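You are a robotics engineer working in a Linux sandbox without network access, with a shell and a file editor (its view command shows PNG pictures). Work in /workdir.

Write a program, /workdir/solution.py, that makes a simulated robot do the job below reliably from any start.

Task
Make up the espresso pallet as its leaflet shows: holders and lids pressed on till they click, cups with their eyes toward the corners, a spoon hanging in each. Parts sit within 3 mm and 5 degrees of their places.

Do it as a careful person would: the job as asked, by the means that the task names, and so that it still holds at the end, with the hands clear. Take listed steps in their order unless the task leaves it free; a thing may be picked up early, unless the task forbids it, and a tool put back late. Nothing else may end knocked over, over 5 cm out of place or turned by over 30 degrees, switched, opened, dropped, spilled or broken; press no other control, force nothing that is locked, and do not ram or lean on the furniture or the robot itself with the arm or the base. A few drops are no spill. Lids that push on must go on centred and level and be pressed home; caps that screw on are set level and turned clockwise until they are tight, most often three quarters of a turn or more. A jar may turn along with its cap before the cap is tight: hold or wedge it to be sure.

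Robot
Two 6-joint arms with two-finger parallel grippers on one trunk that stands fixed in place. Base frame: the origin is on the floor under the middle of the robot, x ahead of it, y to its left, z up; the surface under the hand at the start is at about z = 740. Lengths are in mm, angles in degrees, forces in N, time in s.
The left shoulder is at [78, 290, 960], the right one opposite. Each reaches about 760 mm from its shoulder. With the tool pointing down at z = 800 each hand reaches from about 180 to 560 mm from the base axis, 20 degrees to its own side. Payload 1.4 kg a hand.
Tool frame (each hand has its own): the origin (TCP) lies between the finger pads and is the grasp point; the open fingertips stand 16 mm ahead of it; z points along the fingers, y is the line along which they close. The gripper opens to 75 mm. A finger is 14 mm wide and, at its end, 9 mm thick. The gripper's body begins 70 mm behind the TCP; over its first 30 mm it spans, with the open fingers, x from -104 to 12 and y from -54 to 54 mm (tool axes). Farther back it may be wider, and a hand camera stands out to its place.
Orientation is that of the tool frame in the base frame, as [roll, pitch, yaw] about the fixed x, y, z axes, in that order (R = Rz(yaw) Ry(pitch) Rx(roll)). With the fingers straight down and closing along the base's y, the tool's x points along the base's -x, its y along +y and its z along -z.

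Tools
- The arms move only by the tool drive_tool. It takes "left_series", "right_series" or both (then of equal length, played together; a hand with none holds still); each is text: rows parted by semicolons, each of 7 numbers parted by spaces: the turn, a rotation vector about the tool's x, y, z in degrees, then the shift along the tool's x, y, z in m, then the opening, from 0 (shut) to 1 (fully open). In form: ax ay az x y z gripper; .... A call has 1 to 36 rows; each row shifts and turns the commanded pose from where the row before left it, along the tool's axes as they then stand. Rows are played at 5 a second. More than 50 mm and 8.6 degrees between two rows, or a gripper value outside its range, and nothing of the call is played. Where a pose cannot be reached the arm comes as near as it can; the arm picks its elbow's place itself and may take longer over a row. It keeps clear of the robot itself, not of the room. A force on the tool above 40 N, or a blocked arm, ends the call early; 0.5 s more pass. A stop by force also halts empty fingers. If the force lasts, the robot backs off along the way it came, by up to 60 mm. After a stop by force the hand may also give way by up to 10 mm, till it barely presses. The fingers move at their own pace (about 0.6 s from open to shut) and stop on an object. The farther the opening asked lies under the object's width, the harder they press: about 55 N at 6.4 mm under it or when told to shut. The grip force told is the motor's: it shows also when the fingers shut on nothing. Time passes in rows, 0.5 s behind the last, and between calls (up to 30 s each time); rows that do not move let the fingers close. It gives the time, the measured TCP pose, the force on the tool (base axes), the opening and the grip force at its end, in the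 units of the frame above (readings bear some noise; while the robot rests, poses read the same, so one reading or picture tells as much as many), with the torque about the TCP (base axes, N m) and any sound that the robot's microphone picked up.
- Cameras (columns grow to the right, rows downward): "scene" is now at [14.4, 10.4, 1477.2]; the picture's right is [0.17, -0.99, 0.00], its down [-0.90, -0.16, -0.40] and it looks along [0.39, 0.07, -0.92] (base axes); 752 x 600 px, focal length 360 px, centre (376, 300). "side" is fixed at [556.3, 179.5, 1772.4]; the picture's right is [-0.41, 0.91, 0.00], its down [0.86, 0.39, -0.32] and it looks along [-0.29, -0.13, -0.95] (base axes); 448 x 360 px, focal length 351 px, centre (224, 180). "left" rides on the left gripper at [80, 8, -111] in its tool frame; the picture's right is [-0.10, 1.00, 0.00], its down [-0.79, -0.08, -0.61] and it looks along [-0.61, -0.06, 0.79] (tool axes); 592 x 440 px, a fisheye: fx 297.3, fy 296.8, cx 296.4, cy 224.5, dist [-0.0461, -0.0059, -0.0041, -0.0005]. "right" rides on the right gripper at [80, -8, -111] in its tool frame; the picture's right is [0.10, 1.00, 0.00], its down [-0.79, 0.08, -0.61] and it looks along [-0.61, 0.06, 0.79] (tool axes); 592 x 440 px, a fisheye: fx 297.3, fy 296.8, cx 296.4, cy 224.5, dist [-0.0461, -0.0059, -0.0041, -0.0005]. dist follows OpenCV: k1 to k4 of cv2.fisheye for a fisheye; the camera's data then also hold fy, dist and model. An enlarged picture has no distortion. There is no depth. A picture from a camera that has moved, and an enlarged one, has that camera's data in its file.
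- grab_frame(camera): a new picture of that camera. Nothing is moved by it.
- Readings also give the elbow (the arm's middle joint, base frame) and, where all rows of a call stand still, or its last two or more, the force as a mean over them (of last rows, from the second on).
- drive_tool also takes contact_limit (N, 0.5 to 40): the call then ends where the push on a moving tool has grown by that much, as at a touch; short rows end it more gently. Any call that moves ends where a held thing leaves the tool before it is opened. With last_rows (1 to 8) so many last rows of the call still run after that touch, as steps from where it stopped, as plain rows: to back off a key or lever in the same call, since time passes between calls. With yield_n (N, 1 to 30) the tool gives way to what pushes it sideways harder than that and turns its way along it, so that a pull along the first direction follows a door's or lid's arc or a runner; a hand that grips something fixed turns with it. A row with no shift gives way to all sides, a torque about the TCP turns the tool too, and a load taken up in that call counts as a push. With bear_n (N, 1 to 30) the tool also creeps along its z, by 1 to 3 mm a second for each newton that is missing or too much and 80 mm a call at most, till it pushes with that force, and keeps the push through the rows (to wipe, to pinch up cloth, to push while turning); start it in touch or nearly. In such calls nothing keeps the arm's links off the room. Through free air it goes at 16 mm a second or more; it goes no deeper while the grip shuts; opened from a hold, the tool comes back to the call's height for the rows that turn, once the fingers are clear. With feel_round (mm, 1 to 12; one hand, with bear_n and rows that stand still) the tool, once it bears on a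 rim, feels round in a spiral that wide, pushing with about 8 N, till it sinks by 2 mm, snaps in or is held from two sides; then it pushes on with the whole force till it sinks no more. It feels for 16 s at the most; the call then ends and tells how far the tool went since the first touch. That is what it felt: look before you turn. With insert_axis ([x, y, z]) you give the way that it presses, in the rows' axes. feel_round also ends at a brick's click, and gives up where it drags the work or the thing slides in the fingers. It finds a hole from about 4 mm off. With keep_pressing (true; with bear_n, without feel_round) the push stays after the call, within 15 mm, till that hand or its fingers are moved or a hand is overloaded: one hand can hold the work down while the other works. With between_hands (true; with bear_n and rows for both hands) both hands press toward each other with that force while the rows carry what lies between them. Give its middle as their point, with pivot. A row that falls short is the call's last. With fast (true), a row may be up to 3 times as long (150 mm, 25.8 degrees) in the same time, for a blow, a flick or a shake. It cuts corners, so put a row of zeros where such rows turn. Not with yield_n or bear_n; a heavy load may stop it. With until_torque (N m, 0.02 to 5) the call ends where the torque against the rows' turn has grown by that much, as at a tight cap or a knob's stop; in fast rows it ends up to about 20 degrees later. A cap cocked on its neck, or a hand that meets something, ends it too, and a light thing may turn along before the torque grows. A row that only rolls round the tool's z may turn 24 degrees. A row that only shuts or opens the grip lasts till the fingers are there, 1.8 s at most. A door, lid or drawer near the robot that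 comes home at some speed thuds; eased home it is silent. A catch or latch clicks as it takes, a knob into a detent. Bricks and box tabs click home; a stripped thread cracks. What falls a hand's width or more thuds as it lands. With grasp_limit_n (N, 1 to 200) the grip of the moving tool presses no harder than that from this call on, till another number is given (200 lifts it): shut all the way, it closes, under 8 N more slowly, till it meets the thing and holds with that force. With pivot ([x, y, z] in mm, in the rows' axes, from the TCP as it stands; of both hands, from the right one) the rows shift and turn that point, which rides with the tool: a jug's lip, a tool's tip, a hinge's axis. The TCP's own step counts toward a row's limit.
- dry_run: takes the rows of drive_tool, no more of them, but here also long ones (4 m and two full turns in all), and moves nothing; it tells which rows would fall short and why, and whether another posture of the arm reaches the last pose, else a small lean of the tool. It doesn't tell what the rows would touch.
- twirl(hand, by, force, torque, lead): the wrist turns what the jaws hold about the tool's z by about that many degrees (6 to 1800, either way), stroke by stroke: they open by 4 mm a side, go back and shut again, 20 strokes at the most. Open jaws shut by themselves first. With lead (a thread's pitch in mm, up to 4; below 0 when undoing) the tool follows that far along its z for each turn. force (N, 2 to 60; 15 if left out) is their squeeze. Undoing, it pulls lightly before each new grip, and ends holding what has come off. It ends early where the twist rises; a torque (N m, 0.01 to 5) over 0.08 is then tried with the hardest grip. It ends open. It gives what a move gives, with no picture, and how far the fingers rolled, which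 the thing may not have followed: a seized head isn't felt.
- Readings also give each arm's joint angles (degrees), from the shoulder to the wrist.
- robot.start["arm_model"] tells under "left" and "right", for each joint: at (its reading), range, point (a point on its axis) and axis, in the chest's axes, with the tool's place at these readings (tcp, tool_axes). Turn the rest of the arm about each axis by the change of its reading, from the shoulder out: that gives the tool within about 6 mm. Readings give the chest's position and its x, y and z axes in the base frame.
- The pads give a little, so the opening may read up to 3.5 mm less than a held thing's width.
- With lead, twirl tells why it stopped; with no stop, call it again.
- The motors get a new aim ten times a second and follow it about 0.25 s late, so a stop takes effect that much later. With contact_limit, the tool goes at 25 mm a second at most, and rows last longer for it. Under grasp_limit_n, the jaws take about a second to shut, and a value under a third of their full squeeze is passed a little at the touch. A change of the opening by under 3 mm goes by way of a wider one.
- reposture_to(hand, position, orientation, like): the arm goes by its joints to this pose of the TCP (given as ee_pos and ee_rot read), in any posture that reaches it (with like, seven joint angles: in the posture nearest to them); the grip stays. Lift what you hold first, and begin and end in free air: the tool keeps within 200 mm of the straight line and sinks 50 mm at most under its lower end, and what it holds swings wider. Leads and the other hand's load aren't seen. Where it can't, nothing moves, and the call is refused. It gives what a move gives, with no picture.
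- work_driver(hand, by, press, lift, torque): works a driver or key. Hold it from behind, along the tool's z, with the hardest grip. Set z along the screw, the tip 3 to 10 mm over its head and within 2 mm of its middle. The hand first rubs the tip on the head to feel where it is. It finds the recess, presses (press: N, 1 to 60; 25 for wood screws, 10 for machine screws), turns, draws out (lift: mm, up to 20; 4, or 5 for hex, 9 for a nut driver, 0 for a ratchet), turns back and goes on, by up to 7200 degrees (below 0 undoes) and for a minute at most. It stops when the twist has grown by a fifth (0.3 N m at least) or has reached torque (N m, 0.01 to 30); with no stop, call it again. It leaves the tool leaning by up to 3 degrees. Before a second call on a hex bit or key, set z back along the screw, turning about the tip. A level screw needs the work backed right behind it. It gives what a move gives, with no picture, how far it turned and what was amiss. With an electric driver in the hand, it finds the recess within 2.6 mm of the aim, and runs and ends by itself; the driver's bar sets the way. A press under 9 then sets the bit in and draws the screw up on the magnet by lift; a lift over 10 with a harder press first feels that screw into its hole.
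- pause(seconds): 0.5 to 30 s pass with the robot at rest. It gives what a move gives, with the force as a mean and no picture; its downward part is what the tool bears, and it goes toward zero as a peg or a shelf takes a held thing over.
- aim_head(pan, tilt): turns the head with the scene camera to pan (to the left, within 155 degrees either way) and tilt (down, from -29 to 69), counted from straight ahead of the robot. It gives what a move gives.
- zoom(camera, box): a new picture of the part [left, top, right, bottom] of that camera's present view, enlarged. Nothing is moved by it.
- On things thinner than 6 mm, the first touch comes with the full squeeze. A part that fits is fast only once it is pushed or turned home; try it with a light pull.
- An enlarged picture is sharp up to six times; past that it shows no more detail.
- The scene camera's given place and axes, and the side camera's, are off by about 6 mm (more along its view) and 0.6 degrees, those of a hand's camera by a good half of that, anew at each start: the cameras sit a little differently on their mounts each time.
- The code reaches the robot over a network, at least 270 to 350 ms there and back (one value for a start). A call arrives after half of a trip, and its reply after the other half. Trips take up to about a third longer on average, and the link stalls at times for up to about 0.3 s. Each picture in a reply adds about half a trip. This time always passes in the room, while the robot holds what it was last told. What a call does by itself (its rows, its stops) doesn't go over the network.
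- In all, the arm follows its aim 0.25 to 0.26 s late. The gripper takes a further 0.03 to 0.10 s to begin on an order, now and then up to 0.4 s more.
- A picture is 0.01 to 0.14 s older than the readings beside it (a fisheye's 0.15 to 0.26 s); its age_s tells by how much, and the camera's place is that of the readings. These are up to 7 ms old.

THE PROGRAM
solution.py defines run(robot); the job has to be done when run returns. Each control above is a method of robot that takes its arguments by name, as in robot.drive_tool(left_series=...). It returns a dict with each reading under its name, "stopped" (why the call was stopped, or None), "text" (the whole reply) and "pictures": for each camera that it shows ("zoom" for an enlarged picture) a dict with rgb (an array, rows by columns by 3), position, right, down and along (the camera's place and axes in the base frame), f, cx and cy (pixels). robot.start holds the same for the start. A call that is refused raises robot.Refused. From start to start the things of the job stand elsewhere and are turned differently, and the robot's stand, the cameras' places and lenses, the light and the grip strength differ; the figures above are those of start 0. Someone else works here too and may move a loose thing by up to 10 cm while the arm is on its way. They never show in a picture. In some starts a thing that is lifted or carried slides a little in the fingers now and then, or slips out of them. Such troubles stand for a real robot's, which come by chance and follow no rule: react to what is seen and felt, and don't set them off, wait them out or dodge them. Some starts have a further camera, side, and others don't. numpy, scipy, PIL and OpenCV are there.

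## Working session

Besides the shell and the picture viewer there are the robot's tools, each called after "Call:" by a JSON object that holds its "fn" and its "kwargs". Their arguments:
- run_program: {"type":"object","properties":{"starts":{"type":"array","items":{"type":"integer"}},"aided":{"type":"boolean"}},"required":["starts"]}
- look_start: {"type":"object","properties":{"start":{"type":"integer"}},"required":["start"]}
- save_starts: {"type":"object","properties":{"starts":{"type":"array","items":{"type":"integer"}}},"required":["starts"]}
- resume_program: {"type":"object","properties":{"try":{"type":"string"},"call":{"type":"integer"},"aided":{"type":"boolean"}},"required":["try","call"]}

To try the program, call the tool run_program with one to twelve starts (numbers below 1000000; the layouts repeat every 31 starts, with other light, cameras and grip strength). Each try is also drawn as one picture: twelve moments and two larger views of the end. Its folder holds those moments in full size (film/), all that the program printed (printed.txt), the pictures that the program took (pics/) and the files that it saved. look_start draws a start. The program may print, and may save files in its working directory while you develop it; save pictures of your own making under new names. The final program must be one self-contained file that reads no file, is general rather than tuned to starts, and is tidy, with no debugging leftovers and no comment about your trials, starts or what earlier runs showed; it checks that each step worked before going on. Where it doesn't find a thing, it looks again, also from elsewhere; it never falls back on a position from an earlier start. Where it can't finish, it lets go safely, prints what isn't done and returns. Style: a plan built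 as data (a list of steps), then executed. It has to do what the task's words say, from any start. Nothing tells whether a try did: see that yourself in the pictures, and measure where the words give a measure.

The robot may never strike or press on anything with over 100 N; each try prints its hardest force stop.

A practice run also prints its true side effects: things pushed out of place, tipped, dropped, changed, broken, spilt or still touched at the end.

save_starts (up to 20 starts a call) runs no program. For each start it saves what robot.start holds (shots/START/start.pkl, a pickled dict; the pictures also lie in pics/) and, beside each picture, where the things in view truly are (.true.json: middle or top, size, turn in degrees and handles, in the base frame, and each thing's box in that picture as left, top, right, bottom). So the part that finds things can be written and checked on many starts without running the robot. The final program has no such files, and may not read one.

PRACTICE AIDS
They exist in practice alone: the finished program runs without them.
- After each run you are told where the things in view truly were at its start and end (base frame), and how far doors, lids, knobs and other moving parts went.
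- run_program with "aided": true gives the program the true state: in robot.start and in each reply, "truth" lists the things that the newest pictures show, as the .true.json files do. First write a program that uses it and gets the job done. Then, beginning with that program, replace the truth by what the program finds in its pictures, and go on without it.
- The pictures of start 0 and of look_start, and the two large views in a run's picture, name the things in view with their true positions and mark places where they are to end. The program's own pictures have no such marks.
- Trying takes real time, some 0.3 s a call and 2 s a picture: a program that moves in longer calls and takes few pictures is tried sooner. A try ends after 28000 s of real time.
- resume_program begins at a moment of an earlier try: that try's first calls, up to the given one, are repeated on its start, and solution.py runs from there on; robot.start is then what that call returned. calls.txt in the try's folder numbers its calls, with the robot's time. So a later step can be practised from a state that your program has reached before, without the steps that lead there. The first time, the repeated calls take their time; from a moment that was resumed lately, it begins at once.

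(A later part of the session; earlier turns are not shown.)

```bash
cd /workdir; cat src/a_geom.py src/b_vision.py
```

```text
"""Makes up the espresso pallet: holders, cups, lids and spoons, in the leaflet's order.

Parts are found by fitting their outlines to the pictures. Every grasp and every placing is
aimed with the hand's own camera from close by, and is checked before the next step begins.
Lengths are in mm, angles in degrees, poses are 4 x 4 matrices in the base frame.
"""
import functools
import itertools
import math
import re
from dataclasses import dataclass, field

import cv2
import numpy as np
from scipy.optimize import least_squares
from scipy.spatial import ConvexHull

cv2.setNumThreads(1)
inv = np.linalg.inv
norm = np.linalg.norm


class Trouble(Exception):
    """A step did not work as it should."""


# ---------------------------------------------------------------- poses

def shift(x=0.0, y=0.0, z=0.0):
    pose = np.eye(4)
    pose[:3, 3] = x, y, z
    return pose


def turn(axis, degrees):
    """A turn about the x (0), y (1) or z (2) axis."""
    c, s = math.cos(math.radians(degrees)), math.sin(math.radians(degrees))
    i, j = (axis + 1) % 3, (axis + 2) % 3
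    pose = np.eye(4)
    pose[i, i], pose[i, j], pose[j, i], pose[j, j] = c, -s, s, c
    return pose


def standing(x, y, z, yaw=0.0):
    return shift(x, y, z) @ turn(2, yaw)


def from_twist(twist):
    """The pose made of a shift and a rotation vector."""
    pose = shift(*twist[:3])
    pose[:3, :3] = cv2.Rodrigues(np.radians(np.array(twist[3:6], float)))[0]
    return pose


def to_twist(pose):
    r = pose[:3, :3]
    sines = np.array([r[2, 1] - r[1, 2], r[0, 2] - r[2, 0], r[1, 0] - r[0, 1]]) / 2
    angle = math.atan2(norm(sines), (np.trace(r) - 1) / 2)
    vector = cv2.Rodrigues(r.copy())[0].ravel() if angle > 3 else sines / np.sinc(angle / math.pi)
    return np.r_[pose[:3, 3], np.degrees(vector)]


def between(a, b, share):
    pose = a @ from_twist(to_twist(inv(a) @ b) * share)
    pose[:3, 3] = a[:3, 3] + share * (b[:3, 3] - a[:3, 3])
    return pose


def apply(pose, points):
    return np.asarray(points, float) @ pose[:3, :3].T + pose[:3, 3]


def unit(vectors):
    return vectors / (norm(vectors, axis=-1, keepdims=True) + 1e-12)


def wrap(angle, period=360.0):
    return (angle + period / 2) % period - period / 2


def bearing(vector):
    return math.degrees(math.atan2(vector[1], vector[0]))


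def yaw_of(pose):
    return bearing(pose[:3, 0])


def tilt_of(pose):
    return math.degrees(math.acos(np.clip(pose[2, 2], -1, 1)))


def apart(a, b):
    """The level distance between two poses."""
    return norm(a[:2, 3] - b[:2, 3])


def raised(pose, height):
    return shift(z=height) @ pose


# ---------------------------------------------------------------- pictures and outline fitting

class Solid:
    """A convex piece of a thing, or a flat mark on it.

    `cue` tells how its outline shows (see Picture.contrast); None gives no outline.
    Pieces of one `blend` run into each other unseen. `step` spaces the outline's samples.
    """

    def __init__(self, points, cue=None, blend=None, step=2.0, flat=False):
        self.points = np.asarray(points, float)
        self.cue, self.blend, self.step = cue, blend, step
        self.middle = self.points.mean(0)
        self.radius = norm(self.points - self.middle, axis=1).max()
        self.planes = None
        if not flat:
            planes = ConvexHull(self.points[::1 + len(self.points) // 130 * 2]).equations
            self.planes = planes[np.unique(planes.round(2), axis=0, return_index=True)[1]]

    def outline(self, eye):
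        """Points along the outline seen from `eye`, and the outline's direction at each."""
        view = unit(self.middle - eye)
        across = unit(np.cross(view, np.eye(3)[np.argmin(abs(view))]))
        rays = self.points - eye
        flat = rays @ np.c_[across, np.cross(view, across)] * norm(self.middle - eye)
        flat /= np.maximum(rays @ view, 1.0)[:, None]
        ring = cv2.convexHull(flat.astype(np.float32), returnPoints=False).ravel()
        ring = np.r_[ring, ring[0]]
        run = np.r_[0, np.cumsum(norm(np.diff(flat[ring], axis=0), axis=1))]
        count = max(6, int(run[-1] / self.step))
        at = (np.arange(count) + 0.5) * run[-1] / count
        k = np.clip(np.searchsorted(run, at) - 1, 0, len(ring) - 2)
        sides = self.points[ring[k + 1]] - self.points[ring[k]]
        share = (at - run[k]) / (run[k + 1] - run[k] + 1e-9)
        return self.points[ring[k]] + sides * share[:, None], unit(sides)

    def crossing(self, eye, points, margin):
        """How far toward each point (1 = at it) the ray from `eye` enters; inf for a miss."""
        rays = points - eye
        entry = np.full(len(points), np.inf)
        near = norm(np.cross(unit(rays), self.middle - eye), axis=1) < self.radius + margin + 1
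        if near.any():
            slope = rays[near] @ self.planes[:, :3].T + 1e-12
            t = (margin - self.planes[:, 3] - self.planes[:, :3] @ eye) / slope
            first, last = np.where(slope < 0, t, 0).max(1), np.where(slope > 0, t, np.inf).min(1)
            entry[near] = np.where(first < last, first, np.inf)
        return entry

    def distance(self, points):
        return (points @ self.planes[:, :3].T + self.planes[:, 3]).max(1)


def lathe(profile, x=0.0, y=0.0, count=61):
    """Points on a round body; the profile lists (radius, height)."""
    angles = np.arange(count) * 2 * math.pi / count
    return np.vstack([np.c_[x + r * np.cos(angles), y + r * np.sin(angles), np.full(count, z)]
                      for r, z in profile])


def box(xs, ys, zs):
    return np.array(list(itertools.product(xs, ys, zs)), float)


def placed(solids, pose=np.eye(4)):
    return [(solid, pose) for solid in solids]


def sample(image, pixels):
    return cv2.remap(image, np.ascontiguousarray(pixels, np.float32), None, cv2.INTER_LINEAR,
                     borderMode=cv2.BORDER_REPLICATE)


def silent(model):
    """The pieces as things in the way, with no outline of their own."""
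    return [(Solid(solid.points), at) for solid, at in model if solid.planes is not None]


CUES = ('green', 'blue', 'dark', 'light', 'any')
SUM = np.ones(3, np.float32)


@dataclass
class Fit:
    """A pose found in a picture. `score` is the share of the outline in view that matched."""
    pose: np.ndarray
    score: float = 0.0
    matched: int = 0
    spread: np.ndarray = field(default_factory=lambda: np.full(6, np.inf))
    turned: float = 0.0             # how well the marks that show its turn matched


class Picture:
    """A picture with its lens; `pose` is where the camera is taken to be."""

    def __init__(self, data):
        self.image = cv2.GaussianBlur(np.asarray(data['rgb'], np.float32), (0, 0), 0.7)
        self.grains, self.blanked = {}, False
        self.size = np.array(self.image.shape[1::-1])
        self.focal = np.array([data['f'], data.get('fy', data['f'])])
        self.centre = np.array([data['cx'], data['cy']]) - 0.5
        self.dist = data['dist'] if data.get('model') == 'fisheye' else None
        u, _, v = np.linalg.svd(np.array([data['right'], data['down'], data['along']], float).T)
        self.pose = shift(*data['position'])
        self.pose[:3, :3] = u @ v

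    def bent(self, angle):
        return 1 + sum(k * angle ** (2 * i + 2) for i, k in enumerate(self.dist))

    def project(self, points):
        local = apply(inv(self.pose), points)
        if self.dist is None:
            scale = 1 / np.maximum(local[..., 2], 1e-3)
        else:
            radius = norm(local[..., :2], axis=-1) + 1e-9
            angle = np.minimum(np.arctan2(radius, local[..., 2]), 1.4)
            scale = angle * self.bent(angle) / radius
        return local[..., :2] * scale[..., None] * self.focal + self.centre

    def on_level(self, pixels, z):
        """Where the pixels' rays meet the level plane at height z."""
        flat = (np.asarray(pixels, float) - self.centre) / self.focal
        if self.dist is not None:
            angle = radius = norm(flat, axis=-1, keepdims=True) + 1e-9
            for _ in range(8):
                angle = radius / self.bent(angle)
            flat = flat * np.tan(angle) / radius
        rays = np.concatenate([flat, np.ones_like(flat[..., :1])], -1) @ self.pose[:3, :3].T
        return self.pose[:3, 3] + rays * (z - self.pose[2, 3]) / np.minimum(rays[..., 2:], -1e-3)

    def shows(self, pixels, margin=3):
        u, v = np.moveaxis(abs(pixels - self.size / 2), -1, 0)
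        inside = (u < self.size[0] / 2 - margin) & (v < self.size[1] / 2 - margin)
        if self.dist is not None:
            inside &= norm(pixels - self.centre, axis=-1) < 0.96 * self.focal[0]
        return inside

    def scale_at(self, point):
        """Pixels to the mm."""
        return self.focal[0] / norm(point - self.pose[:3, 3])

    @staticmethod
    def green(colours):
        r, g, b = np.moveaxis(colours, -1, 0)
        return (g - np.maximum(r, b)) / (g + 15)

    @staticmethod
    def blue(colours):
        return (colours[..., 2] - colours[..., 0]) / (colours[..., 2] + 15)

    def contrast(self, inner, outer, cues):
        """From 0 to 1: how well the colours on an outline's two sides suit its cue."""
        inside, outside = inner @ SUM, outer @ SUM
        light = (inside - outside) / (np.maximum(inside, outside) + 45)
        green = self.green(inner) - self.green(outer)
        blue = self.blue(inner) - self.blue(outer)
        either = np.maximum(abs(light) / 0.1, abs(blue) / 0.25)
        return np.choose(cues, [green / 0.2, blue / 0.3, -light / 0.2, light / 0.1,
                                either]).clip(0, 1)

    def outline(self, model, pose, hiders=()):
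        """The model's outline in view, in its own frame: points, directions, insides, cues."""
        eye = apply(inv(pose), self.pose[:3, 3])
        parts = []
        for index, (solid, at) in enumerate(model):
            if solid.cue:
                points, along = solid.outline(apply(inv(at), eye))
                same = [*apply(at, solid.middle), CUES.index(solid.cue), index]
                parts.append(np.c_[apply(at, points), along @ at[:3, :3].T, [same] * len(points)])
        rows = np.vstack(parts)
        rows = rows[self.shows(self.project(apply(pose, rows[:, :3])))]
        points, owners = rows[:, :3], rows[:, 10].astype(int)
        seen = np.ones(len(rows), bool)
        front = 1 - 1 / norm(points - eye, axis=1)
        names = np.array([solid.blend for solid, _ in model], object)[owners]
        for index, (solid, at) in enumerate(model):
            if solid.planes is not None:
                entry = solid.crossing(apply(inv(at), eye), apply(inv(at), points), -0.15)
                blends = (names == solid.blend) & (solid.blend is not None)
                seen &= (owners == index) | ~(entry < np.where(blends, np.inf, front))
        for solid, at in hiders:
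            if solid.planes is not None:
                local = inv(at) @ pose
                seen &= solid.crossing(apply(local, eye), apply(local, points), 1.5) > 1
        return points[seen], rows[seen, 3:6], rows[seen, 6:9], rows[seen, 9].astype(int)

    def normals(self, pose, points, along, insides):
        """The outline's pixels and its outward normals there."""
        pixels = self.project(apply(pose, points))
        normals = unit(self.project(apply(pose, points + 0.2 * along)) - pixels)[:, ::-1] * [1, -1]
        outward = np.sum(normals * (pixels - self.project(apply(pose, insides))), 1)
        return pixels, normals * np.where(outward < 0, -1, 1)[:, None]

    def blank(self, solid):
        """Wipes out a thing that stands in front of the camera, so that its edges do not count."""
        mask = np.zeros(self.image.shape[:2], np.uint8)
        cv2.fillConvexPoly(mask, cv2.convexHull(self.project(solid.points).astype(np.int32)), 1)
        self.blanked = cv2.dilate(mask, np.ones((9, 9))) > 0

    def grain(self, blur):
        """The edges' direction at each pixel, as cosine and sine of twice its angle."""
        if blur not in self.grains:
            level = np.log(self.image + 15)
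            gx, gy = (cv2.Sobel(level, -1, i, 1 - i) / 8 for i in (1, 0))
            sums = np.dstack([(gx * gx - gy * gy) @ SUM, 2 * gx * gy @ SUM, (gx * gx + gy * gy) @ SUM])
            sums[self.blanked] = 0
            sums = cv2.GaussianBlur(sums, (0, 0), blur)
            self.grains[blur] = sums[..., :2] / (sums[..., 2:] + 0.0001 / blur)
        return self.grains[blur]

    def scan(self, model, pose, offsets, hiders=(), gap=1.5, samples=110):
        """How well the outline fits with the model shifted by each offset (base axes)."""
        points, along, insides, cues = self.outline(model, pose, hiders)
        if len(points) < 8:
            return np.zeros(len(offsets))
        keep = np.unique(np.linspace(0, len(points) - 1, samples).astype(int))
        normals = self.normals(pose, points[keep], along[keep], insides[keep])[1]
        plain = cues[keep] == CUES.index('any')
        x, y = normals[plain].T
        scores = np.zeros(len(offsets))
        for i in range(0, len(offsets), 500):
            pixels = self.project(apply(pose, points[keep]) + offsets[i:i + 500, None])
            fits = np.zeros(pixels.shape[:2])
            if plain.any():
                grain = sample(self.grain(round(gap * 1.5) / 2), pixels[:, plain])
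                fits[:, plain] = grain[..., 0] * (x * x - y * y) + grain[..., 1] * 2 * x * y
            if not plain.all():
                sides = [sample(self.image, (pixels + k * normals)[:, ~plain]) for k in (-gap, gap)]
                fits[:, ~plain] = self.contrast(*sides, cues[keep][~plain])
            scores[i:i + 500] = (fits * self.shows(pixels)).mean(1)
        return scores * len(points) / (len(points) + 8)

    def edges(self, pixels, normals, cues, reach):
        """Along each normal: how far off the best edge lies, and how clear it is."""
        steps = np.arange(-round(2 * reach) - 5, round(2 * reach) + 6) / 2
        colours = sample(self.image, pixels[:, None] + normals[:, None] * steps[:, None])
        slope = norm(colours[:, 2:] - colours[:, :-2], axis=-1)[:, 2:-2]
        middle = slope[:, 1:-1]
        suits = self.contrast(colours[:, :-8], colours[:, 8:], cues[:, None])
        peaks = (middle >= slope[:, :-2]) & (middle >= slope[:, 2:])
        clear = peaks * suits * middle / (middle + 8)
        best = np.argmax(clear / (1 + 0.6 * (steps[4:-4] / reach) ** 2), 1)
        rows = np.arange(len(best))
        a, b, c = (slope[rows, best + i] for i in range(3))
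        return steps[4:-4][best] + (0.25 * (a - c) / (a - 2 * b + c - 1e-6)).clip(-0.3, 0.3), \
            clear[rows, best]

    def fit(self, model, guess, doubt, hiders=(), reach=4.0, frame=None):
        """The pose near `guess` at which the model's outline lies on the picture's edges.

        `doubt` gives the guess's uncertainty along and about the axes of `frame`.
        """
        frame = shift(*guess[:3, 3]) if frame is None else frame
        twist, prior = np.zeros(6), np.diag(1 / np.square(np.array(doubt, float)))
        scale, local = self.scale_at(frame[:3, 3]), inv(frame) @ guess

        def pose_at(t):
            return frame @ from_twist(t) @ local

        last = max(2.5, 0.9 * scale)
        for width in np.geomspace(max(reach * scale, last), last, 4):
            pose = pose_at(twist)
            points, along, insides, cues = self.outline(model, pose, hiders)
            if len(points) < 12:
                return Fit(guess)
            pixels, normals = self.normals(pose, points, along, insides)
            gaps, clear = self.edges(pixels, normals, cues, width)
            slopes = np.stack([np.sum((self.project(apply(pose_at(twist + d), points)) - pixels)
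                                      * normals, 1) / 0.01 for d in np.eye(6) * 0.01], 1)
            step = np.zeros(6)
            for soft in np.geomspace(width, width / 3.5, 6):
                weights = clear * (clear > 0.15) / (1 + ((gaps - slopes @ step) / soft) ** 2) ** 2
                weight = slopes.T * weights @ slopes / (2 * soft) ** 2
                pull = slopes.T * weights @ gaps / (2 * soft) ** 2
                step = np.linalg.solve(weight + prior, pull - prior @ twist)
            twist = twist + step
        good = (clear > 0.15) & (abs(gaps - slopes @ step) < last / 2)
        return Fit(pose_at(twist), good.mean(), good.sum(), np.sqrt(np.diag(inv(weight + prior))))
```

```bash
cd /workdir; cat src/c_parts.py src/d_arm.py
```

```text
# ---------------------------------------------------------------- the parts' shapes
# A part's frame lies in the middle of its underside, x toward its eye or tab. A spoon's
# lies in the middle of its bowl, x across the bowl's flat. The plate's lies on its top.

TABLE = 740.0
PLATE_TOP = TABLE + 25.0
STUD = 43.0                         # from the plate's middle lines
HOLDER_FLOOR = 4.0
LID_SEAT = 68.0                     # a lid's lower edge over the cup's foot
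EYE = shift(36.2, 0, 63.8)          # the mouth of the slot, in the cup's frame
HANG = 13.0                         # a hanging bowl's middle over the slot's mouth
SPOON_TIP = 67.5                    # under the bowl's middle
RACK_SLOTS = [shift(0, y, 62.0 + HANG) for y in (-57, -19, 19, 57)]
SIGNS = list(itertools.product((1, -1), repeat=2))

HOLDER_RING = placed([Solid(lathe([(28.3, 0), (28.3, 11.2)]), 'green', 'holder')])
PRONG = Solid(np.r_[box((22, 28.3), (-2.9, 2.9), (11,)), box((22.5,), (-2.9, 2.9), (19.8,)),
                    box((24.8, 27), (-2.9, 2.9), (24.6,))], 'green', 'holder', 1.5)
PRONGS = [(PRONG, turn(2, 90 * k)) for k in range(4)]

CUP_BODY = placed([
    Solid(lathe([(19.4, 3), (23.5, 52.7)]), 'blue'),
    Solid(lathe([(24.45, 52.7), (25.4, 63.8)]), 'any', step=3),
    Solid(lathe([(24.4, 63.8), (25.5, 78)]), 'any', step=3),
    Solid(lathe([(23.9, 78.1)]), 'dark', flat=True)])
CUP_EYE = placed([
    Solid(np.r_[box((22, 40.8), (-7.8, 7.8), (52, 63.8)), box((41.8,), (-6.8, 6.8), (52, 63.8))],
          'any', step=1.2),
    Solid(box((33.9, 38.5), (-4.7, 4.7), (63.9,)), 'dark', step=0.8, flat=True)])

LID_BODY = placed([Solid(lathe([(29, 0), (29, 11), (27.5, 12.3)]), 'blue', 'lid'),
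                   Solid(lathe([(25.6, 11), (25.6, 14.5)]), 'blue', 'lid')])
LID_TAB = placed([Solid(np.r_[lathe([(2, 15.3)], -1.5, 3.5, 9), lathe([(2, 15.3)], -1.5, -3.5, 9),
                              lathe([(5.5, 15.3)], 16, 0, 21)], 'light', step=1, flat=True)])

BOWL = Solid(np.vstack([lathe([(math.cos(a), math.sin(a))], count=16)
                        for a in np.linspace(-1.45, 1.45, 19)]) * [2.5, 9.9, 15.1],
             'any', 'spoon', 1.2)
HANDLE = Solid(np.vstack([box((-0.8, 0.8), (-w, w), (z,)) for w, z in
                          ((1.8, -14), (3.2, -54), (2.9, -61), (0.6, -SPOON_TIP))]),
               'any', 'spoon', 1.2)

RACK_FRAME = placed([
    Solid(box((-10.5, 10.5), (-76, 76), (50, 62)), 'any', step=5),
    Solid(box((-16, 16), (-82, 82), (0, 5.5)), 'any', step=5),
    Solid(box((-31, 31), (-70, 70), (0, 3.5)), 'dark', step=5),
    *(Solid(box((-12, 12), (76 * s, 81.5 * s), (5.5, 62)), 'any', step=5) for s in (1, -1))])

PLATE_SHEET = placed([Solid(box((-85, 85), (-85, 85), (-2.5, 0)), 'any', step=4)])
STUD_HEAD = Solid(lathe([(5, 0), (5, 4), (3.5, 6)], count=24), 'any', step=1.5)
SCREW_HEAD = Solid(lathe([(3.5, 0), (3.3, 1.5)], count=16), 'any', step=2)
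PLATE_HEADS = [(head, shift(i * at, j * at)) for i, j in SIGNS
               for head, at in ((STUD_HEAD, STUD), (SCREW_HEAD, 73))]


LEAFLET_SHEET = [(Solid(box((0, 2), (-214, 214), (0, 304)), 'light', step=10), turn(1, 30))]
LEAFLET_STAND = placed([Solid(np.r_[box((-8, 170), (-222, 222), (0,)),
                                    box((146, 170), (-222, 222), (268,))])])
BOARD_EDGE = np.array([150.0, 860.0])                       # x and z; the board carries the arms
BOARD = placed([Solid(box((-80, BOARD_EDGE[0] + 6), (-450, 450), (790, BOARD_EDGE[1])))])


@dataclass(eq=False)
class Kind:
    """What parts of one sort have in common."""
    name: str
    body: list                      # the pieces that show where it is
    marks: list                     # the pieces that show how it is turned
    bulk: list                      # plain shapes round it, to keep clear of
    period: float                   # the turn after which it looks the same
    middle: float                   # the height of its middle
    radius: float                   # of a ball round that middle
    count: int = 4
    foot: float = TABLE             # the height of its frame when it stands on the table
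    width: float = 0.0              # across the grip
    tips: float = 0.0               # how far down the fingertips go to grip it
    rough: list = None              # the pieces to search the bench for, if not the body

    def __post_init__(self):
        self.model = self.body + self.marks
        self.marks_alone = silent(self.body) + self.marks
        self.skin = np.vstack([apply(at, solid.points[::1 + len(solid.points) // 70])
                               for solid, at in self.bulk])


HOLDER = Kind('holder', HOLDER_RING, PRONGS, placed([Solid(lathe([(28.5, 0), (28.5, 25)], count=20))]),
              period=90, middle=10, radius=33, width=56.6, tips=2.5)
CUP = Kind('cup', CUP_BODY, CUP_EYE,
           placed([Solid(lathe([(19.5, 0), (25.6, 60), (25.6, 78)], count=20)), CUP_EYE[0][0]]),
           period=360, middle=45, radius=50, width=51, tips=56)
LID = Kind('lid', LID_BODY, LID_TAB, placed([Solid(lathe([(29, 0), (29, 12), (25.6, 15.5)], count=20))]),
           period=360, middle=8, radius=31, width=58, tips=2.5)
SPOON = Kind('spoon', placed([BOWL, HANDLE]), [], placed([BOWL, HANDLE]),
             period=180, middle=-26, radius=43, width=19.8, tips=-7)
RACK = Kind('rack', RACK_FRAME + [(solid, at) for at in RACK_SLOTS for solid in (BOWL, HANDLE)], [],
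            RACK_FRAME, period=180, middle=45, radius=95, count=1,
            rough=[(Solid(BOWL.points, 'dark', step=4), at) for at in RACK_SLOTS] + RACK_FRAME[:3])
PLATE = Kind('plate', PLATE_SHEET + PLATE_HEADS, [],
             placed([Solid(box((-85, 85), (-85, 85), (-25, 0)))]) + PLATE_HEADS[::2],
             period=90, middle=0, radius=120, count=1, foot=PLATE_TOP, rough=PLATE_SHEET)
LEAFLET = Kind('leaflet', LEAFLET_SHEET, [], LEAFLET_STAND, period=360, middle=130, radius=300, count=1)


class Part:
    """A thing on the bench. It moves with its `base`, a part or an arm, if it has one."""

    def __init__(self, kind, pose, base=None):
        self.kind, self.done = kind, False
        self.rest(pose, base)

    def rest(self, pose, base):
        self.base = base
        self.offset = pose if base is None else inv(base.pose) @ pose

    @property
    def pose(self):
        return self.offset if self.base is None else self.base.pose @ self.offset

    @pose.setter
    def pose(self, pose):
        self.rest(pose, self.base)

    @property
    def middle(self):
        return apply(self.pose, [0, 0, self.kind.middle])


def moved(model, pose):
    return [(solid, pose @ at) for solid, at in model]


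def bulk_of(parts):
    return [piece for part in parts for piece in moved(part.kind.bulk, part.pose)]


def gaps(points, solids, enough=30.0):
    """How far each point is from the nearest of the solids, up to `enough`."""
    least = np.full(len(points), enough)
    for solid, at in solids:
        near = norm(points - apply(at, solid.middle), axis=1) < solid.radius + enough
        if near.any():
            least[near] = np.minimum(least[near], solid.distance((points[near] - at[:3, 3]) @ at[:3, :3]))
    return least


# ---------------------------------------------------------------- the arms

SIDES = {'left': 1, 'right': -1}
SHOULDER = np.array([60.0, 300.0, 960.0])
UPPER_ARM, FOREARM, BEND, WRIST = 264.0, 252.24, 13.76, 74.0
WRIST_TO_TCP = np.array([44.2, 0.0, 166.3])
JOINT_RANGES = np.array([[-148, 173], [-88, 118], [BEND + 9, 175], [-88, 88], [2, 178], [-118, 118]])
ERROR_SIZES = np.array([1.5, 1.5, 1.5, 3, 3, 3, 12, 10, 4, 0.4, 0.4, 0.4])
VIEW_NOISE = np.array([1.2, 1.2, 1.2, 0.3, 0.3, 0.3])
DOWN = np.diag([-1.0, 1.0, -1.0, 1.0])
CAMERA_AT = np.array([80.0, 0.0, -111.0])
FULL_OPENING = 75.0
FINGER = [(16, -4.5, 6.5, 2.6), (2, -16.2, 7.3, 4.4), (-15, -27.2, 8.7, 6.8),
          (-40, -44, 9.5, 16.6), (-72, -80, 11, 24)]            # z, least x, most x, thickness
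PALM = Solid(box((-104, 12), (-58, 58), (-105, -68)))


def finger_pieces(side):
    rings = [box((x0, x1), (-0.4 * side, (t - 0.4) * side), (z,)) for z, x0, x1, t in FINGER]
    return [Solid(np.r_[a, b], 'dark' if a[0, 2] > -20 else None, 'finger', 1.5)
            for a, b in zip(rings, rings[1:])]


FINGERS = {side: finger_pieces(side) for side in (1, -1)}
FINGER_SKIN = np.vstack([
    box(np.linspace(min(-7, np.interp(-z, [-16, 15, 72], [-4.5, -30, -85])), 7 + (16 - z) / 18, 6),
        (0, np.interp(-z, [-16, 15, 72], [8, 9, 22])), (z,)) for z in np.arange(16, -72, -7.0)])
HAND_SKIN = np.vstack([
    box(np.linspace(-104, 12, 9), np.linspace(-56, 56, 9), (-70, -100)),
    lathe([(45, z) for z in range(-120, -260, -25)], -44, 0, 14),
    CAMERA_AT + box((-20, 0, 20), (-26, -9, 9, 26), (-25, -5, 15)),
    box((25, 45), (-15, 15), (-115, -140))])


def hand_model(opening):
    return [(solid, shift(y=side * opening / 2)) for side in FINGERS for solid in FINGERS[side]] \
        + placed([PALM])


def hand_skin(opening):
    """Points all over the hand, in the tool's frame."""
    finger = FINGER_SKIN + [0, opening / 2, 0]
    return np.vstack([finger, finger * [1, -1, 1], HAND_SKIN])


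def hand_pose(point, heading=0.0, pitch=0.0):
    """Fingers down, the camera looking toward `heading`; `pitch` points the fingers ahead."""
    return standing(*point, heading) @ turn(1, -pitch) @ DOWN


def forward(side, q):
    return (standing(*SHOULDER * [1, side, 1], -side * q[0]) @ shift(x=20) @ turn(1, q[1])
            @ shift(z=UPPER_ARM) @ turn(1, q[2] - BEND) @ shift(z=FOREARM) @ turn(1, q[3] + BEND)
            @ shift(z=WRIST) @ turn(0, side * (90 - q[4])) @ turn(2, -side * q[5])
            @ shift(*WRIST_TO_TCP))


def inverse(side, pose):
    """The joint angles for a pose of the tool; the elbow is straight where it is too far."""
    x, y, z = pose[:3, 3] - pose[:3, :3] @ WRIST_TO_TCP - SHOULDER * [1, side, 1]
    swing = math.atan2(y, x)
    ahead = math.cos(swing) * pose[0, :3] + math.sin(swing) * pose[1, :3]
    aside = math.cos(swing) * pose[1, :3] - math.sin(swing) * pose[0, :3]
    dip = math.atan2(ahead[2], pose[2, 2]) % (2 * math.pi)
    out, up = math.hypot(x, y) - 20 - WRIST * math.sin(dip), z - WRIST * math.cos(dip)
    cosine = (out ** 2 + up ** 2 - UPPER_ARM ** 2 - FOREARM ** 2) / (2 * UPPER_ARM * FOREARM)
    elbow = math.acos(max(-1, min(1, cosine)))
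    shoulder = math.atan2(out, up) - math.atan2(FOREARM * math.sin(elbow),
                                                UPPER_ARM + FOREARM * math.cos(elbow))
    return np.degrees([-side * swing, shoulder, elbow, dip - shoulder - elbow,
                       side * math.asin(max(-1, min(1, aside[2]))),
                       -side * math.atan2(aside[0], aside[1])]) + [0, 0, BEND, -BEND, 90, 0]


def joint_room(q):
    return np.minimum(q - JOINT_RANGES[:, 0], JOINT_RANGES[:, 1] - q).min()


def body_room(side, pose):
    """How far the hand and wrist keep from the board and from the arm's own foot."""
    balls = apply(pose, [(0, 0, 0), (-44, 0, -85), (-44, 0, -154)])
    board = np.hypot(*np.maximum(balls[:, [0, 2]] - BOARD_EDGE, 0).T) - [20, 90, 115]
    foot = balls - SHOULDER * [1, side, 1]
    foot[:, 2] = np.maximum(foot[:, 2], 0)
    return min(board.min(), (norm(foot, axis=1) - [50, 140, 170]).min())


class Arm:
    """One arm. Poses are true ones: the readings are put right by what calibration found."""

    def __init__(self, robot, name):
        self.robot, self.name, self.side = robot, name, SIDES[name]
        self.errors = np.zeros(12)          # joint offsets, shift of the base, turn of the camera
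        self.take(robot.start)
        self.aim = self.read
        self.opening = self.width
        self.lens = Picture(robot.start['pictures'][name])
        self.given_mount = inv(self.read) @ self.lens.pose
        self.mount_shift = np.zeros(3)
        self.views = []                     # pairs of a reading and the camera's true pose
        self.load = None

    def take(self, reply):
        roll, pitch, yaw = reply[self.name + '_ee_rot']
        self.read = standing(*reply[self.name + '_ee_pos'], yaw) @ turn(1, pitch) @ turn(0, roll)
        self.width = reply[self.name + '_grip_width']
        self.reply = reply

    def corrected(self, read, errors):
        nominal = inverse(self.side, read)
        return (shift(*errors[6:9]) @ forward(self.side, nominal + errors[:6])
                @ inv(forward(self.side, nominal)) @ read)

    def mount(self, errors):
        """The camera in the tool's frame; it is turned about the fingertips, which it sees."""
        return (shift(z=8) @ from_twist([0, 0, 0, *errors[9:]]) @ shift(z=-8)
                @ shift(*self.mount_shift) @ self.given_mount)

    @property
    def pose(self):
        return self.corrected(self.read, self.errors)

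    def joints(self, pose):
        return inverse(self.side, shift(*-self.errors[6:9]) @ pose) - self.errors[:6]

    def as_read(self, pose):
        guess = forward(self.side, self.joints(pose))
        return guess @ inv(self.corrected(guess, self.errors)) @ pose

    def pose_of(self, q):
        return shift(*self.errors[6:9]) @ forward(self.side, q + self.errors[:6])

    def room(self, pose):
        """Degrees left to the nearest end of a joint; below 0 the pose is out of reach."""
        q = self.joints(pose)
        return min(joint_room(q), q[2] + self.errors[2] - JOINT_RANGES[2, 0])

    def body_room(self, pose):
        return body_room(self.side, forward(self.side, self.joints(pose)))

    def nearest(self, pose):
        """Joint angles well within their ranges that come near the pose."""
        return np.clip(self.joints(pose), JOINT_RANGES[:, 0] + 4, JOINT_RANGES[:, 1] - 4)

    def swing(self, start, end):
        """Poses on the way that the joints take from one pose to another."""
        a, b = self.nearest(start), self.nearest(end)
        return [self.pose_of(q) for q in np.linspace(a, b, 2 + int(abs(b - a).max() / 4))]

    def reaches(self, pose):
        """Asks the robot whether its own body is in the way of that pose."""
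        ahead = hand_pose((400, 200 * self.side, 950))
        aims = [self.as_read(p) for p in self.swing(self.pose, ahead)[::6] + [ahead]
                + self.swing(ahead, pose)[::6] + [pose]]
        rows = self.series(aims, 1000, 180)
        text = self.robot.dry_run(**{self.name + '_series': ';'.join(rows)})['text']
        return not re.search(rf'short: row [\d, ]*\b{len(rows)} ', text)

    def series(self, aims, mm, degrees):
        """The rows that lead through the aims."""
        rows, last = [], self.aim
        for aim in aims:
            whole, start = to_twist(inv(last) @ aim), last
            count = max(1, math.ceil(max(norm(whole[:3]) / mm, norm(whole[3:]) / degrees)))
            for i in range(1, count + 1):
                then = between(start, aim, i / count)
                step, last = to_twist(inv(last) @ then), then
                numbers = [*step[3:], *step[:3] / 1000, min(1, self.opening / FULL_OPENING)]
                rows.append(' '.join(f'{number:.6f}' for number in numbers))
        return rows

    def drive(self, aims, mm=45.0, degrees=8.0, **options):
        """Plays a motion. Returns why it ended early, or None."""
        rows = self.series(aims, mm, degrees)
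        self.aim = aims[-1]
        for i in range(0, len(rows), 36):
            self.take(self.robot.drive_tool(
                **{self.name + '_series': ';'.join(rows[i:i + 36])}, **options))
            reason = self.reply['stopped'] or ('out of reach' in self.reply['text'] and 'no reach')
            if reason or 'bear_n' in options:
                self.aim = self.read
            if reason:
                return reason
        return None

    def follow(self, poses, mm=45.0, degrees=8.0):
        """Goes through free air and comes to rest."""
        aims = [self.as_read(pose) for pose in poses]
        reason = self.drive(aims + aims[-1:], mm, degrees)
        if reason:
            raise Trouble(f'the {self.name} arm was stopped: {reason}')

    def aim_for(self, pose):
        """The aim that brings the tool to a pose near by, given how it now trails."""
        return self.as_read(pose) @ inv(self.read) @ self.aim

    def settle(self, pose, within=1.0, tries=3, mm=12.0):
        """Goes to a pose near by, and makes up for what the soft joints leave undone."""
        for _ in range(tries):
            miss = to_twist(inv(self.pose) @ pose)
            if norm(miss[:3]) < within and norm(miss[3:]) < within:
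                break
            reason = self.drive([self.aim_for(pose)] * 2, mm, 4.0)
            if reason:
                raise Trouble(f'the {self.name} arm was stopped: {reason}')

    def set_opening(self, opening, **options):
        self.opening = opening
        return self.drive([self.aim], **options)

    def hiders(self):
        """The hand, as it stands in the camera's way."""
        return moved(hand_model(self.width), self.pose)

    def find_fingers(self, picture):
        """Learns where the camera sits, from the open fingers in its picture."""
        picture.pose = self.mount(self.errors)
        fit = picture.fit(hand_model(self.width), np.eye(4), (4, 4, 4, 0.01, 0.01, 0.01), reach=6)
        picture.pose = self.pose @ inv(fit.pose) @ picture.pose
        return self.mount_shift - fit.pose[:3, 3], fit.score

    def calibrate(self, camera):
        """Takes in one more true pose of the camera, and finds the errors that suit them all."""
        self.views.append((self.read, camera))

        def misses(errors):
            mount = self.mount(errors)
            return np.concatenate([errors / ERROR_SIZES] + [
                to_twist(inv(self.corrected(read, errors)) @ seen @ inv(mount)) / VIEW_NOISE
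                for read, seen in self.views])

        self.errors = least_squares(misses, self.errors, loss='soft_l1', f_scale=2, max_nfev=15).x

    def look(self, points=None, size=0.0):
        """A picture of the hand's camera: all of it, or enlarged round the points."""
        if points is None:
            data = self.robot.grab_frame(camera=self.name)['pictures'][self.name]
        else:
            self.lens.pose = self.pose @ self.mount(self.errors)
            data = self.robot.zoom(camera=self.name,
                                   box=frame_round(self.lens, points, size))['pictures']['zoom']
        picture = Picture(data)
        self.read = picture.pose @ inv(self.given_mount)
        picture.pose = self.pose @ self.mount(self.errors)
        return picture


def frame_round(picture, points, size):
    """The square of the picture that shows the points with `size` mm to spare."""
    points = np.atleast_2d(points)
    pixels = picture.project(points)
    half = np.ptp(pixels, axis=0).max() / 2 + size * picture.scale_at(points.mean(0))
    half = np.clip(half, 50, picture.size.min() / 2)
    middle = np.clip((pixels.min(0) + pixels.max(0)) / 2, half, picture.size - half)
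    return [int(value) for value in (*(middle - half), *(middle + half))]
```

```bash
kill -- -$(cat /tmp/bash_jobs.1000/7f919e150120/pid); pkill -f t_plan.py; cd /workdir; cat src/e_find.py src/f_bench.py src/g_plan.py
```

```text
# ---------------------------------------------------------------- finding things in pictures

def grid(reach, step):
    ticks = np.arange(-round(reach / step), round(reach / step) + 1) * step
    return box(ticks, ticks, (0,))


def best_shift(picture, model, guess, reach, hiders=(), turns=(0,)):
    """The guess, shifted level by up to `reach` and turned to where the outline fits best."""
    step = max(1.0, reach / 12)
    offsets = grid(reach, step)
    gap = max(1.5, 0.8 * step * picture.scale_at(guess[:3, 3]))
    scores = np.array([picture.scan(model, guess @ turn(2, angle), offsets, hiders, gap)
                       for angle in turns]) - 0.02 * norm(offsets, axis=1) / reach
    i, j = np.unravel_index(np.argmax(scores), scores.shape)
    return shift(*offsets[j]) @ guess @ turn(2, turns[i])


def best_turn(picture, kind, pose, span, hiders=()):
    """The pose, turned by up to `span` to where the marks fit best, and how well they do."""
    poses = [pose @ turn(2, angle) for angle in np.arange(-span, span, 3.0)]
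    gap = max(1.5, 0.8 * picture.scale_at(pose[:3, 3]))
    scores = [picture.scan(kind.marks_alone, p, np.zeros((1, 3)), hiders, gap)[0] for p in poses]
    return poses[int(np.argmax(scores))], max(scores)


def candidates(picture, kind, spots, step):
    """Those of the spots, `step` apart, where a part of this kind may stand; best first."""
    spots = spots[picture.shows(picture.project(spots))]
    tiles = np.unique(spots // 200, axis=0, return_inverse=True)[1].ravel()
    half = min(kind.period / 2, 90)
    found = []
    for tile in range(tiles.max(initial=-1) + 1):
        here = spots[tiles == tile]
        middle = here.mean(0)
        gap = max(1.5, 0.7 * step * picture.scale_at(middle))
        for yaw in [0] if kind.marks else np.arange(-half, half, 6.0):
            scores = picture.scan(kind.rough or kind.body, standing(*middle, yaw), here - middle,
                                  gap=gap, samples=44)
            found += [(scores[i], standing(*here[i], yaw)) for i in np.argsort(-scores)[:120]
                      if scores[i] > 0.3]
    kept = []
    for _, pose in sorted(found, key=lambda item: -item[0]):
        if len(kept) < 16 and all(apart(pose, other) > 35 for other in kept):
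            kept.append(pose)
    return kept


def fit_standing(picture, kind, guess, reach, hiders=(), height=0.01, span=0.0):
    """Fits a part that stands level, up to `reach` from the guess and turned by up to `span`."""
    pose = best_shift(picture, kind.body, guess, reach, hiders, (0,) if kind.marks else (0, -2, 2, -4, 4))
    fit = picture.fit(kind.body, pose, (4, 4, height, 0.01, 0.01, 0.01 if kind.marks else 4), hiders,
                      max(2.5, kind.radius / 25))
    if kind.marks and fit.matched:
        pose, fit.turned = best_turn(picture, kind, fit.pose, max(span, 6), hiders)
        marked = picture.fit(kind.model, pose, (1, 1, min(1, height), 0.01, 0.01, 3), hiders, 1.5)
        fit.pose = marked.pose
    return fit


class Head:
    """The scene camera."""

    def __init__(self, robot):
        self.robot = robot
        self.lens = Picture(robot.start['pictures']['scene'])
        self.error = np.eye(4)

    def look(self, points=None, size=0.0):
        if points is None:
            data = self.robot.grab_frame(camera='scene')['pictures']['scene']
        else:
            data = self.robot.zoom(camera='scene',
                                   box=frame_round(self.lens, points, size))['pictures']['zoom']
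        picture = Picture(data)
        picture.pose = self.lens.pose = self.error @ picture.pose
        picture.blank(BOARD[0][0])
        return picture
# ---------------------------------------------------------------- what is on the bench

class Bench:
    """All that is known of the things on the bench."""

    def __init__(self, robot):
        self.head = Head(robot)
        self.parts = []
        self.board = BOARD
        self.table = None           # planes round the space that is known to be over the table

    def all_of(self, kind):
        return [part for part in self.parts if part.kind is kind]

    @property
    def plate(self):
        return self.all_of(PLATE)[0]

    def obstacles(self, *but):
        return self.board + bulk_of(part for part in self.parts if part not in but)

    def free_spots(self, kind, step):
        """Places within the arms' reach where a part of this kind could stand."""
        spots = grid(900, step) + [0, 0, kind.foot]
        spots = spots[spots[:, 0] > BOARD_EDGE[0]]
        if kind is PLATE:
            return spots[norm(spots[:, :2], axis=1) < 620]
        spots = spots[norm(spots[:, :2] - self.plate.pose[:2, 3], axis=1) < 500]
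        return spots[gaps(spots + [0, 0, 5], bulk_of(self.parts)) > 12]

    def search(self, kind, viewer, hiders=()):
        """Looks for the missing parts of this kind, and takes in those that bear a close look."""
        step = max(3.5, kind.radius / 24)
        spots = self.free_spots(kind, step)
        picture = viewer.look(spots[::50]) if kind in (PLATE, RACK) else viewer.look()
        for guess in candidates(picture, kind, spots, step):
            if len(self.all_of(kind)) == kind.count:
                break
            if kind is LEAFLET and not self.faces_plate(guess):
                continue
            close = viewer.look(apply(guess, [0, 0, kind.middle]), kind.radius + 15)
            fit = fit_standing(close, kind, guess, 2.5 * step, self.obstacles() + list(hiders),
                               height=15, span=kind.period / 2)
            if fit.score > 0.45 and fit.matched > 35 and apart(fit.pose, guess) < 6 * step:
                eye = close.pose[:3, 3]
                if kind is PLATE and viewer is self.head:
                    self.head.error = raised(self.head.error, kind.foot - fit.pose[2, 3])
                    eye = None
                self.parts.append(Part(kind, set_down(fit.pose, kind.foot, eye)))

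    def survey(self):
        """Finds the things with the scene camera, and learns how far the table goes."""
        for kind in (PLATE, HOLDER, CUP, LID, LEAFLET, RACK):
            self.search(kind, self.head)
            if not self.all_of(PLATE):
                raise Trouble('the plate is not to be seen')
        feet = [part.pose[:3, 3] for part in self.parts if part.kind is not LEAFLET]
        self.table = ConvexHull(np.vstack([box((x,), (y,), (0, 1000)) for x, y, _ in feet])).equations
        for rack in self.all_of(RACK):
            self.parts += [Part(SPOON, rack.pose @ slot, rack) for slot in RACK_SLOTS]

    def model_of(self, part):
        """The part's pieces, with those of the things that are firm in it; and these parts."""
        if part.kind not in (PLATE, RACK):
            return part.kind.model, [part]
        firm = [other for other in self.parts if other.base is part and other.kind is not CUP]
        own = RACK_FRAME if part.kind is RACK else part.kind.model
        return own + [piece for other in firm for piece in moved(other.kind.model, other.offset)], [part] + firm

    def faces_plate(self, leaflet):
        x, y, _ = apply(inv(leaflet), self.plate.pose[:3, 3])
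        inside = gaps(np.array([part.middle for part in self.parts]), moved(LEAFLET.bulk, leaflet)) < 0
        return x < -100 and abs(y) < 250 and not inside.any()


def set_down(pose, height, eye=None):
    """The pose, brought to that height: along the line of sight from `eye`, or straight."""
    way = np.array([0, 0, 1.0]) if eye is None else pose[:3, 3] - eye
    return shift(*way * (height - pose[2, 3]) / way[2]) @ pose
# ---------------------------------------------------------------- grasps and ways

HOVER = 36.0                        # the hand looks from this far over a grasp
PITCHES = (0, 8, -8, 16, -16, 24, -24, 31, 38, 45)
LIFTS = {HOLDER: 30.0, CUP: 42.0, LID: 32.0, SPOON: 66.0}       # to come clear of a seat
SAFE = 20.0                         # kept from all things on the way


def grasp_of(kind, heading, pitch):
    """The tool in the part's frame, with the part's axis between the fingertips."""
    across = 1 + 8 * math.sin(math.radians(pitch))
    if kind is SPOON:
        return hand_pose((0, 0, 0), heading, pitch) @ shift(x=0, z=-16 - kind.tips)
    return hand_pose((0, 0, kind.tips + 0.7), heading, pitch) @ shift(x=-across, z=-16)


def headings_of(kind):
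    if kind is SPOON:
        return (0, 180)
    return [h for h in range(0, 360, 15) if kind is not CUP or abs(wrap(h, 180)) <= 45]


def opening_for(kind):
    return min(FULL_OPENING, kind.width + (9 if kind is SPOON else 18))


def loose_opening(kind):
    return kind.width + (6 if kind is SPOON else 10)


@dataclass
class Move:
    """One arm takes a part with this grasp, and sets it at `offset` on `base`."""
    arm: Arm
    part: Part
    heading: float
    pitch: float
    base: Part
    offset: np.ndarray
    drop: float = 0.0               # how far over its seat it is let go
    cost: float = 0.0

    @property
    def grasp(self):
        return grasp_of(self.part.kind, self.heading, self.pitch)

    @property
    def goal(self):
        return self.offset if self.base is None else self.base.pose @ self.offset


class Planner:
    """Chooses arms, grasps and ways that keep clear of the bench's things."""

    def __init__(self, bench, arms):
        self.bench, self.arms = bench, arms
        self.failed = []            # (arm, tool pose) that did not work

    def strain(self, arm, tool, lift):
        """How awkward it is to hold the tool there and to lift it; inf where it cannot."""
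        room = arm.room(tool)
        if room > 4:
            room = min(room, arm.room(raised(tool, lift)) + 2)
        body = arm.body_room(tool) if room > 4 else -np.inf
        if body < -8 or any(arm is other and norm(to_twist(inv(pose) @ tool)) < 8
                            for other, pose in self.failed):
            return np.inf
        return 20 / room + max(0, 20 - body) / 8

    def squeeze(self, part, tool, opening, solids):
        """How tight it is for the hand there; inf where it would touch something."""
        points = apply(tool, hand_skin(opening))
        ends = apply(tool, [0, 0, 16])
        near = norm(points - ends, axis=1) < 45
        gap = gaps(points, solids)
        least = min(gap[near].min() + (2 if part.kind is SPOON else 0), gap[~near].min() - 5,
                    points[~near, 2].min() - TABLE - 6)
        return 8 / least if least > 2.5 else np.inf

    def moves(self, part, start, base, offset, solids):
        """The best move of a part from `start` to a place, or None."""
        kind, options = part.kind, []
        goal = offset if base is None else base.pose @ offset
        for arm, heading, pitch in itertools.product(self.arms, headings_of(kind), PITCHES):
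            grasp = grasp_of(kind, heading, pitch)
            first = self.strain(arm, start @ grasp, max(HOVER, LIFTS[kind]))
            if first == np.inf:
                continue
            liking = abs(pitch - 4) / 14 + 3 * (kind is CUP and abs(wrap(heading)) < 90)
            for angle in np.arange(0, 360, kind.period):
                then = self.strain(arm, goal @ turn(2, angle) @ grasp, LIFTS[kind])
                if then < np.inf:
                    options.append(Move(arm, part, heading, pitch, base, offset @ turn(2, angle),
                                        cost=first + then + liking))
        best = None
        for move in sorted(options, key=lambda m: m.cost):
            if best and move.cost + 0.6 >= best.cost:
                break
            move.cost += self.squeeze(part, start @ move.grasp, opening_for(kind),
                                      solids + moved(kind.bulk[1:] if kind is CUP else [], start))
            if move.cost < np.inf:
                tight, move.drop = min(
                    (self.squeeze(part, raised(move.goal, drop) @ move.grasp, loose_opening(kind), solids)
                     + drop / 12, drop) for drop in ((2, 9, 16, 22) if kind is SPOON else (0,)))
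                move.cost += tight
            if move.cost < (best.cost if best else np.inf):
                best = move
        return best

    def rests(self, part):
        """Places where the part may be set down on its way: (base, offset)."""
        bench, kind = self.bench, part.kind
        if kind is SPOON:
            hung = [spoon.base for spoon in bench.all_of(SPOON)]
            return [(cup, EYE @ shift(z=HANG)) for cup in bench.all_of(CUP) if cup not in hung]
        spots = grid(700, 25) + [0, 0, TABLE]
        spots = spots[(spots @ bench.table[:, :3].T + bench.table[:, 3]).max(1) < 0]
        room = gaps(spots + [0, 0, 12], bench.obstacles(part), 85.0)
        reach = np.hypot(spots[:, 0] - SHOULDER[0], abs(spots[:, 1]) - SHOULDER[1])
        awkward = abs(reach - 370) / 4 + abs(spots[:, 1]) / 20 - room
        chosen = []
        for i in np.argsort(awkward):
            if room[i] > kind.radius + 14 and spots[i, 0] > 260 and len(chosen) < 6 \
                    and all(norm(spots[i] - other) > 60 for other in chosen):
                chosen.append(spots[i])
        return [(None, standing(*spot, yaw)) for spot in chosen for yaw in np.arange(0, kind.period, 30)]

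    def next_move(self, parts, base, offset):
        """The move that brings one of the parts to the place, or else nearer to it."""
        direct = [self.moves(part, part.pose, base, offset, self.bench.obstacles(part))
                  for part in parts]
        best = min(filter(None, direct), key=lambda m: m.cost, default=None)
        least = best.cost if best else np.inf
        for part in sorted(parts, key=lambda p: apart(p.pose, base.pose)):
            solids = self.bench.obstacles(part)
            for rest in self.rests(part) if least > 11 else ():
                move = self.moves(part, part.pose, *rest, solids)
                onward = move and move.cost + 6 < least and self.moves(part, move.goal, base, offset, solids)
                if onward and move.cost + onward.cost + 3 < least:
                    best, least = move, move.cost + onward.cost + 3
                if least < 13:
                    return best
        return best

    def way(self, arm, goal):
        """Poses that lead up, across and down to the goal."""
        start, load = arm.pose, arm.load
        skin = hand_skin(max(arm.opening, arm.width))
        if load:
            skin = np.vstack([skin, apply(load.offset, load.kind.skin)])
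        solids = self.bench.obstacles(load)

        def gap(pose):
            points = apply(pose, skin)
            return min(gaps(points, solids).min(), points[:, 2].min() - TABLE, arm.body_room(pose) + 5)

        ways = []
        for height in min(start[2, 3], goal[2, 3]) + np.array([0, 25, 50, 80, 110, 150, 190]):
            for inward in (0, 1):
                tops = [raised(pose, max(0, height - pose[2, 3])) for pose in (start, goal)]
                across = arm.swing(*tops)
                if inward:
                    middle = hand_pose((330, np.mean([top[1, 3] for top in tops]), height), -20 * arm.side)
                    across = arm.swing(tops[0], middle) + arm.swing(middle, tops[1])
                least = min(gap(pose) for pose in across)
                up = [between(start, across[0], share) for share in (0.3, 0.6, 1)]
                down = [between(across[-1], goal, share) for share in (0.4, 0.7, 1)]
                for end, poses in ((start, up), (goal, down)):
                    tightest = min(gap(pose) for pose in poses)
                    if tightest < min(gap(end), SAFE) - 4:
                        least = min(least, tightest)
                ways.append((least, up + across + across[-1:] + down))
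                if least >= SAFE:
                    return ways[-1][1]
        least, poses = max(ways, key=lambda item: item[0])
        if least < 4:
            raise Trouble(f'no clear way for the {arm.name} arm')
        return poses
```

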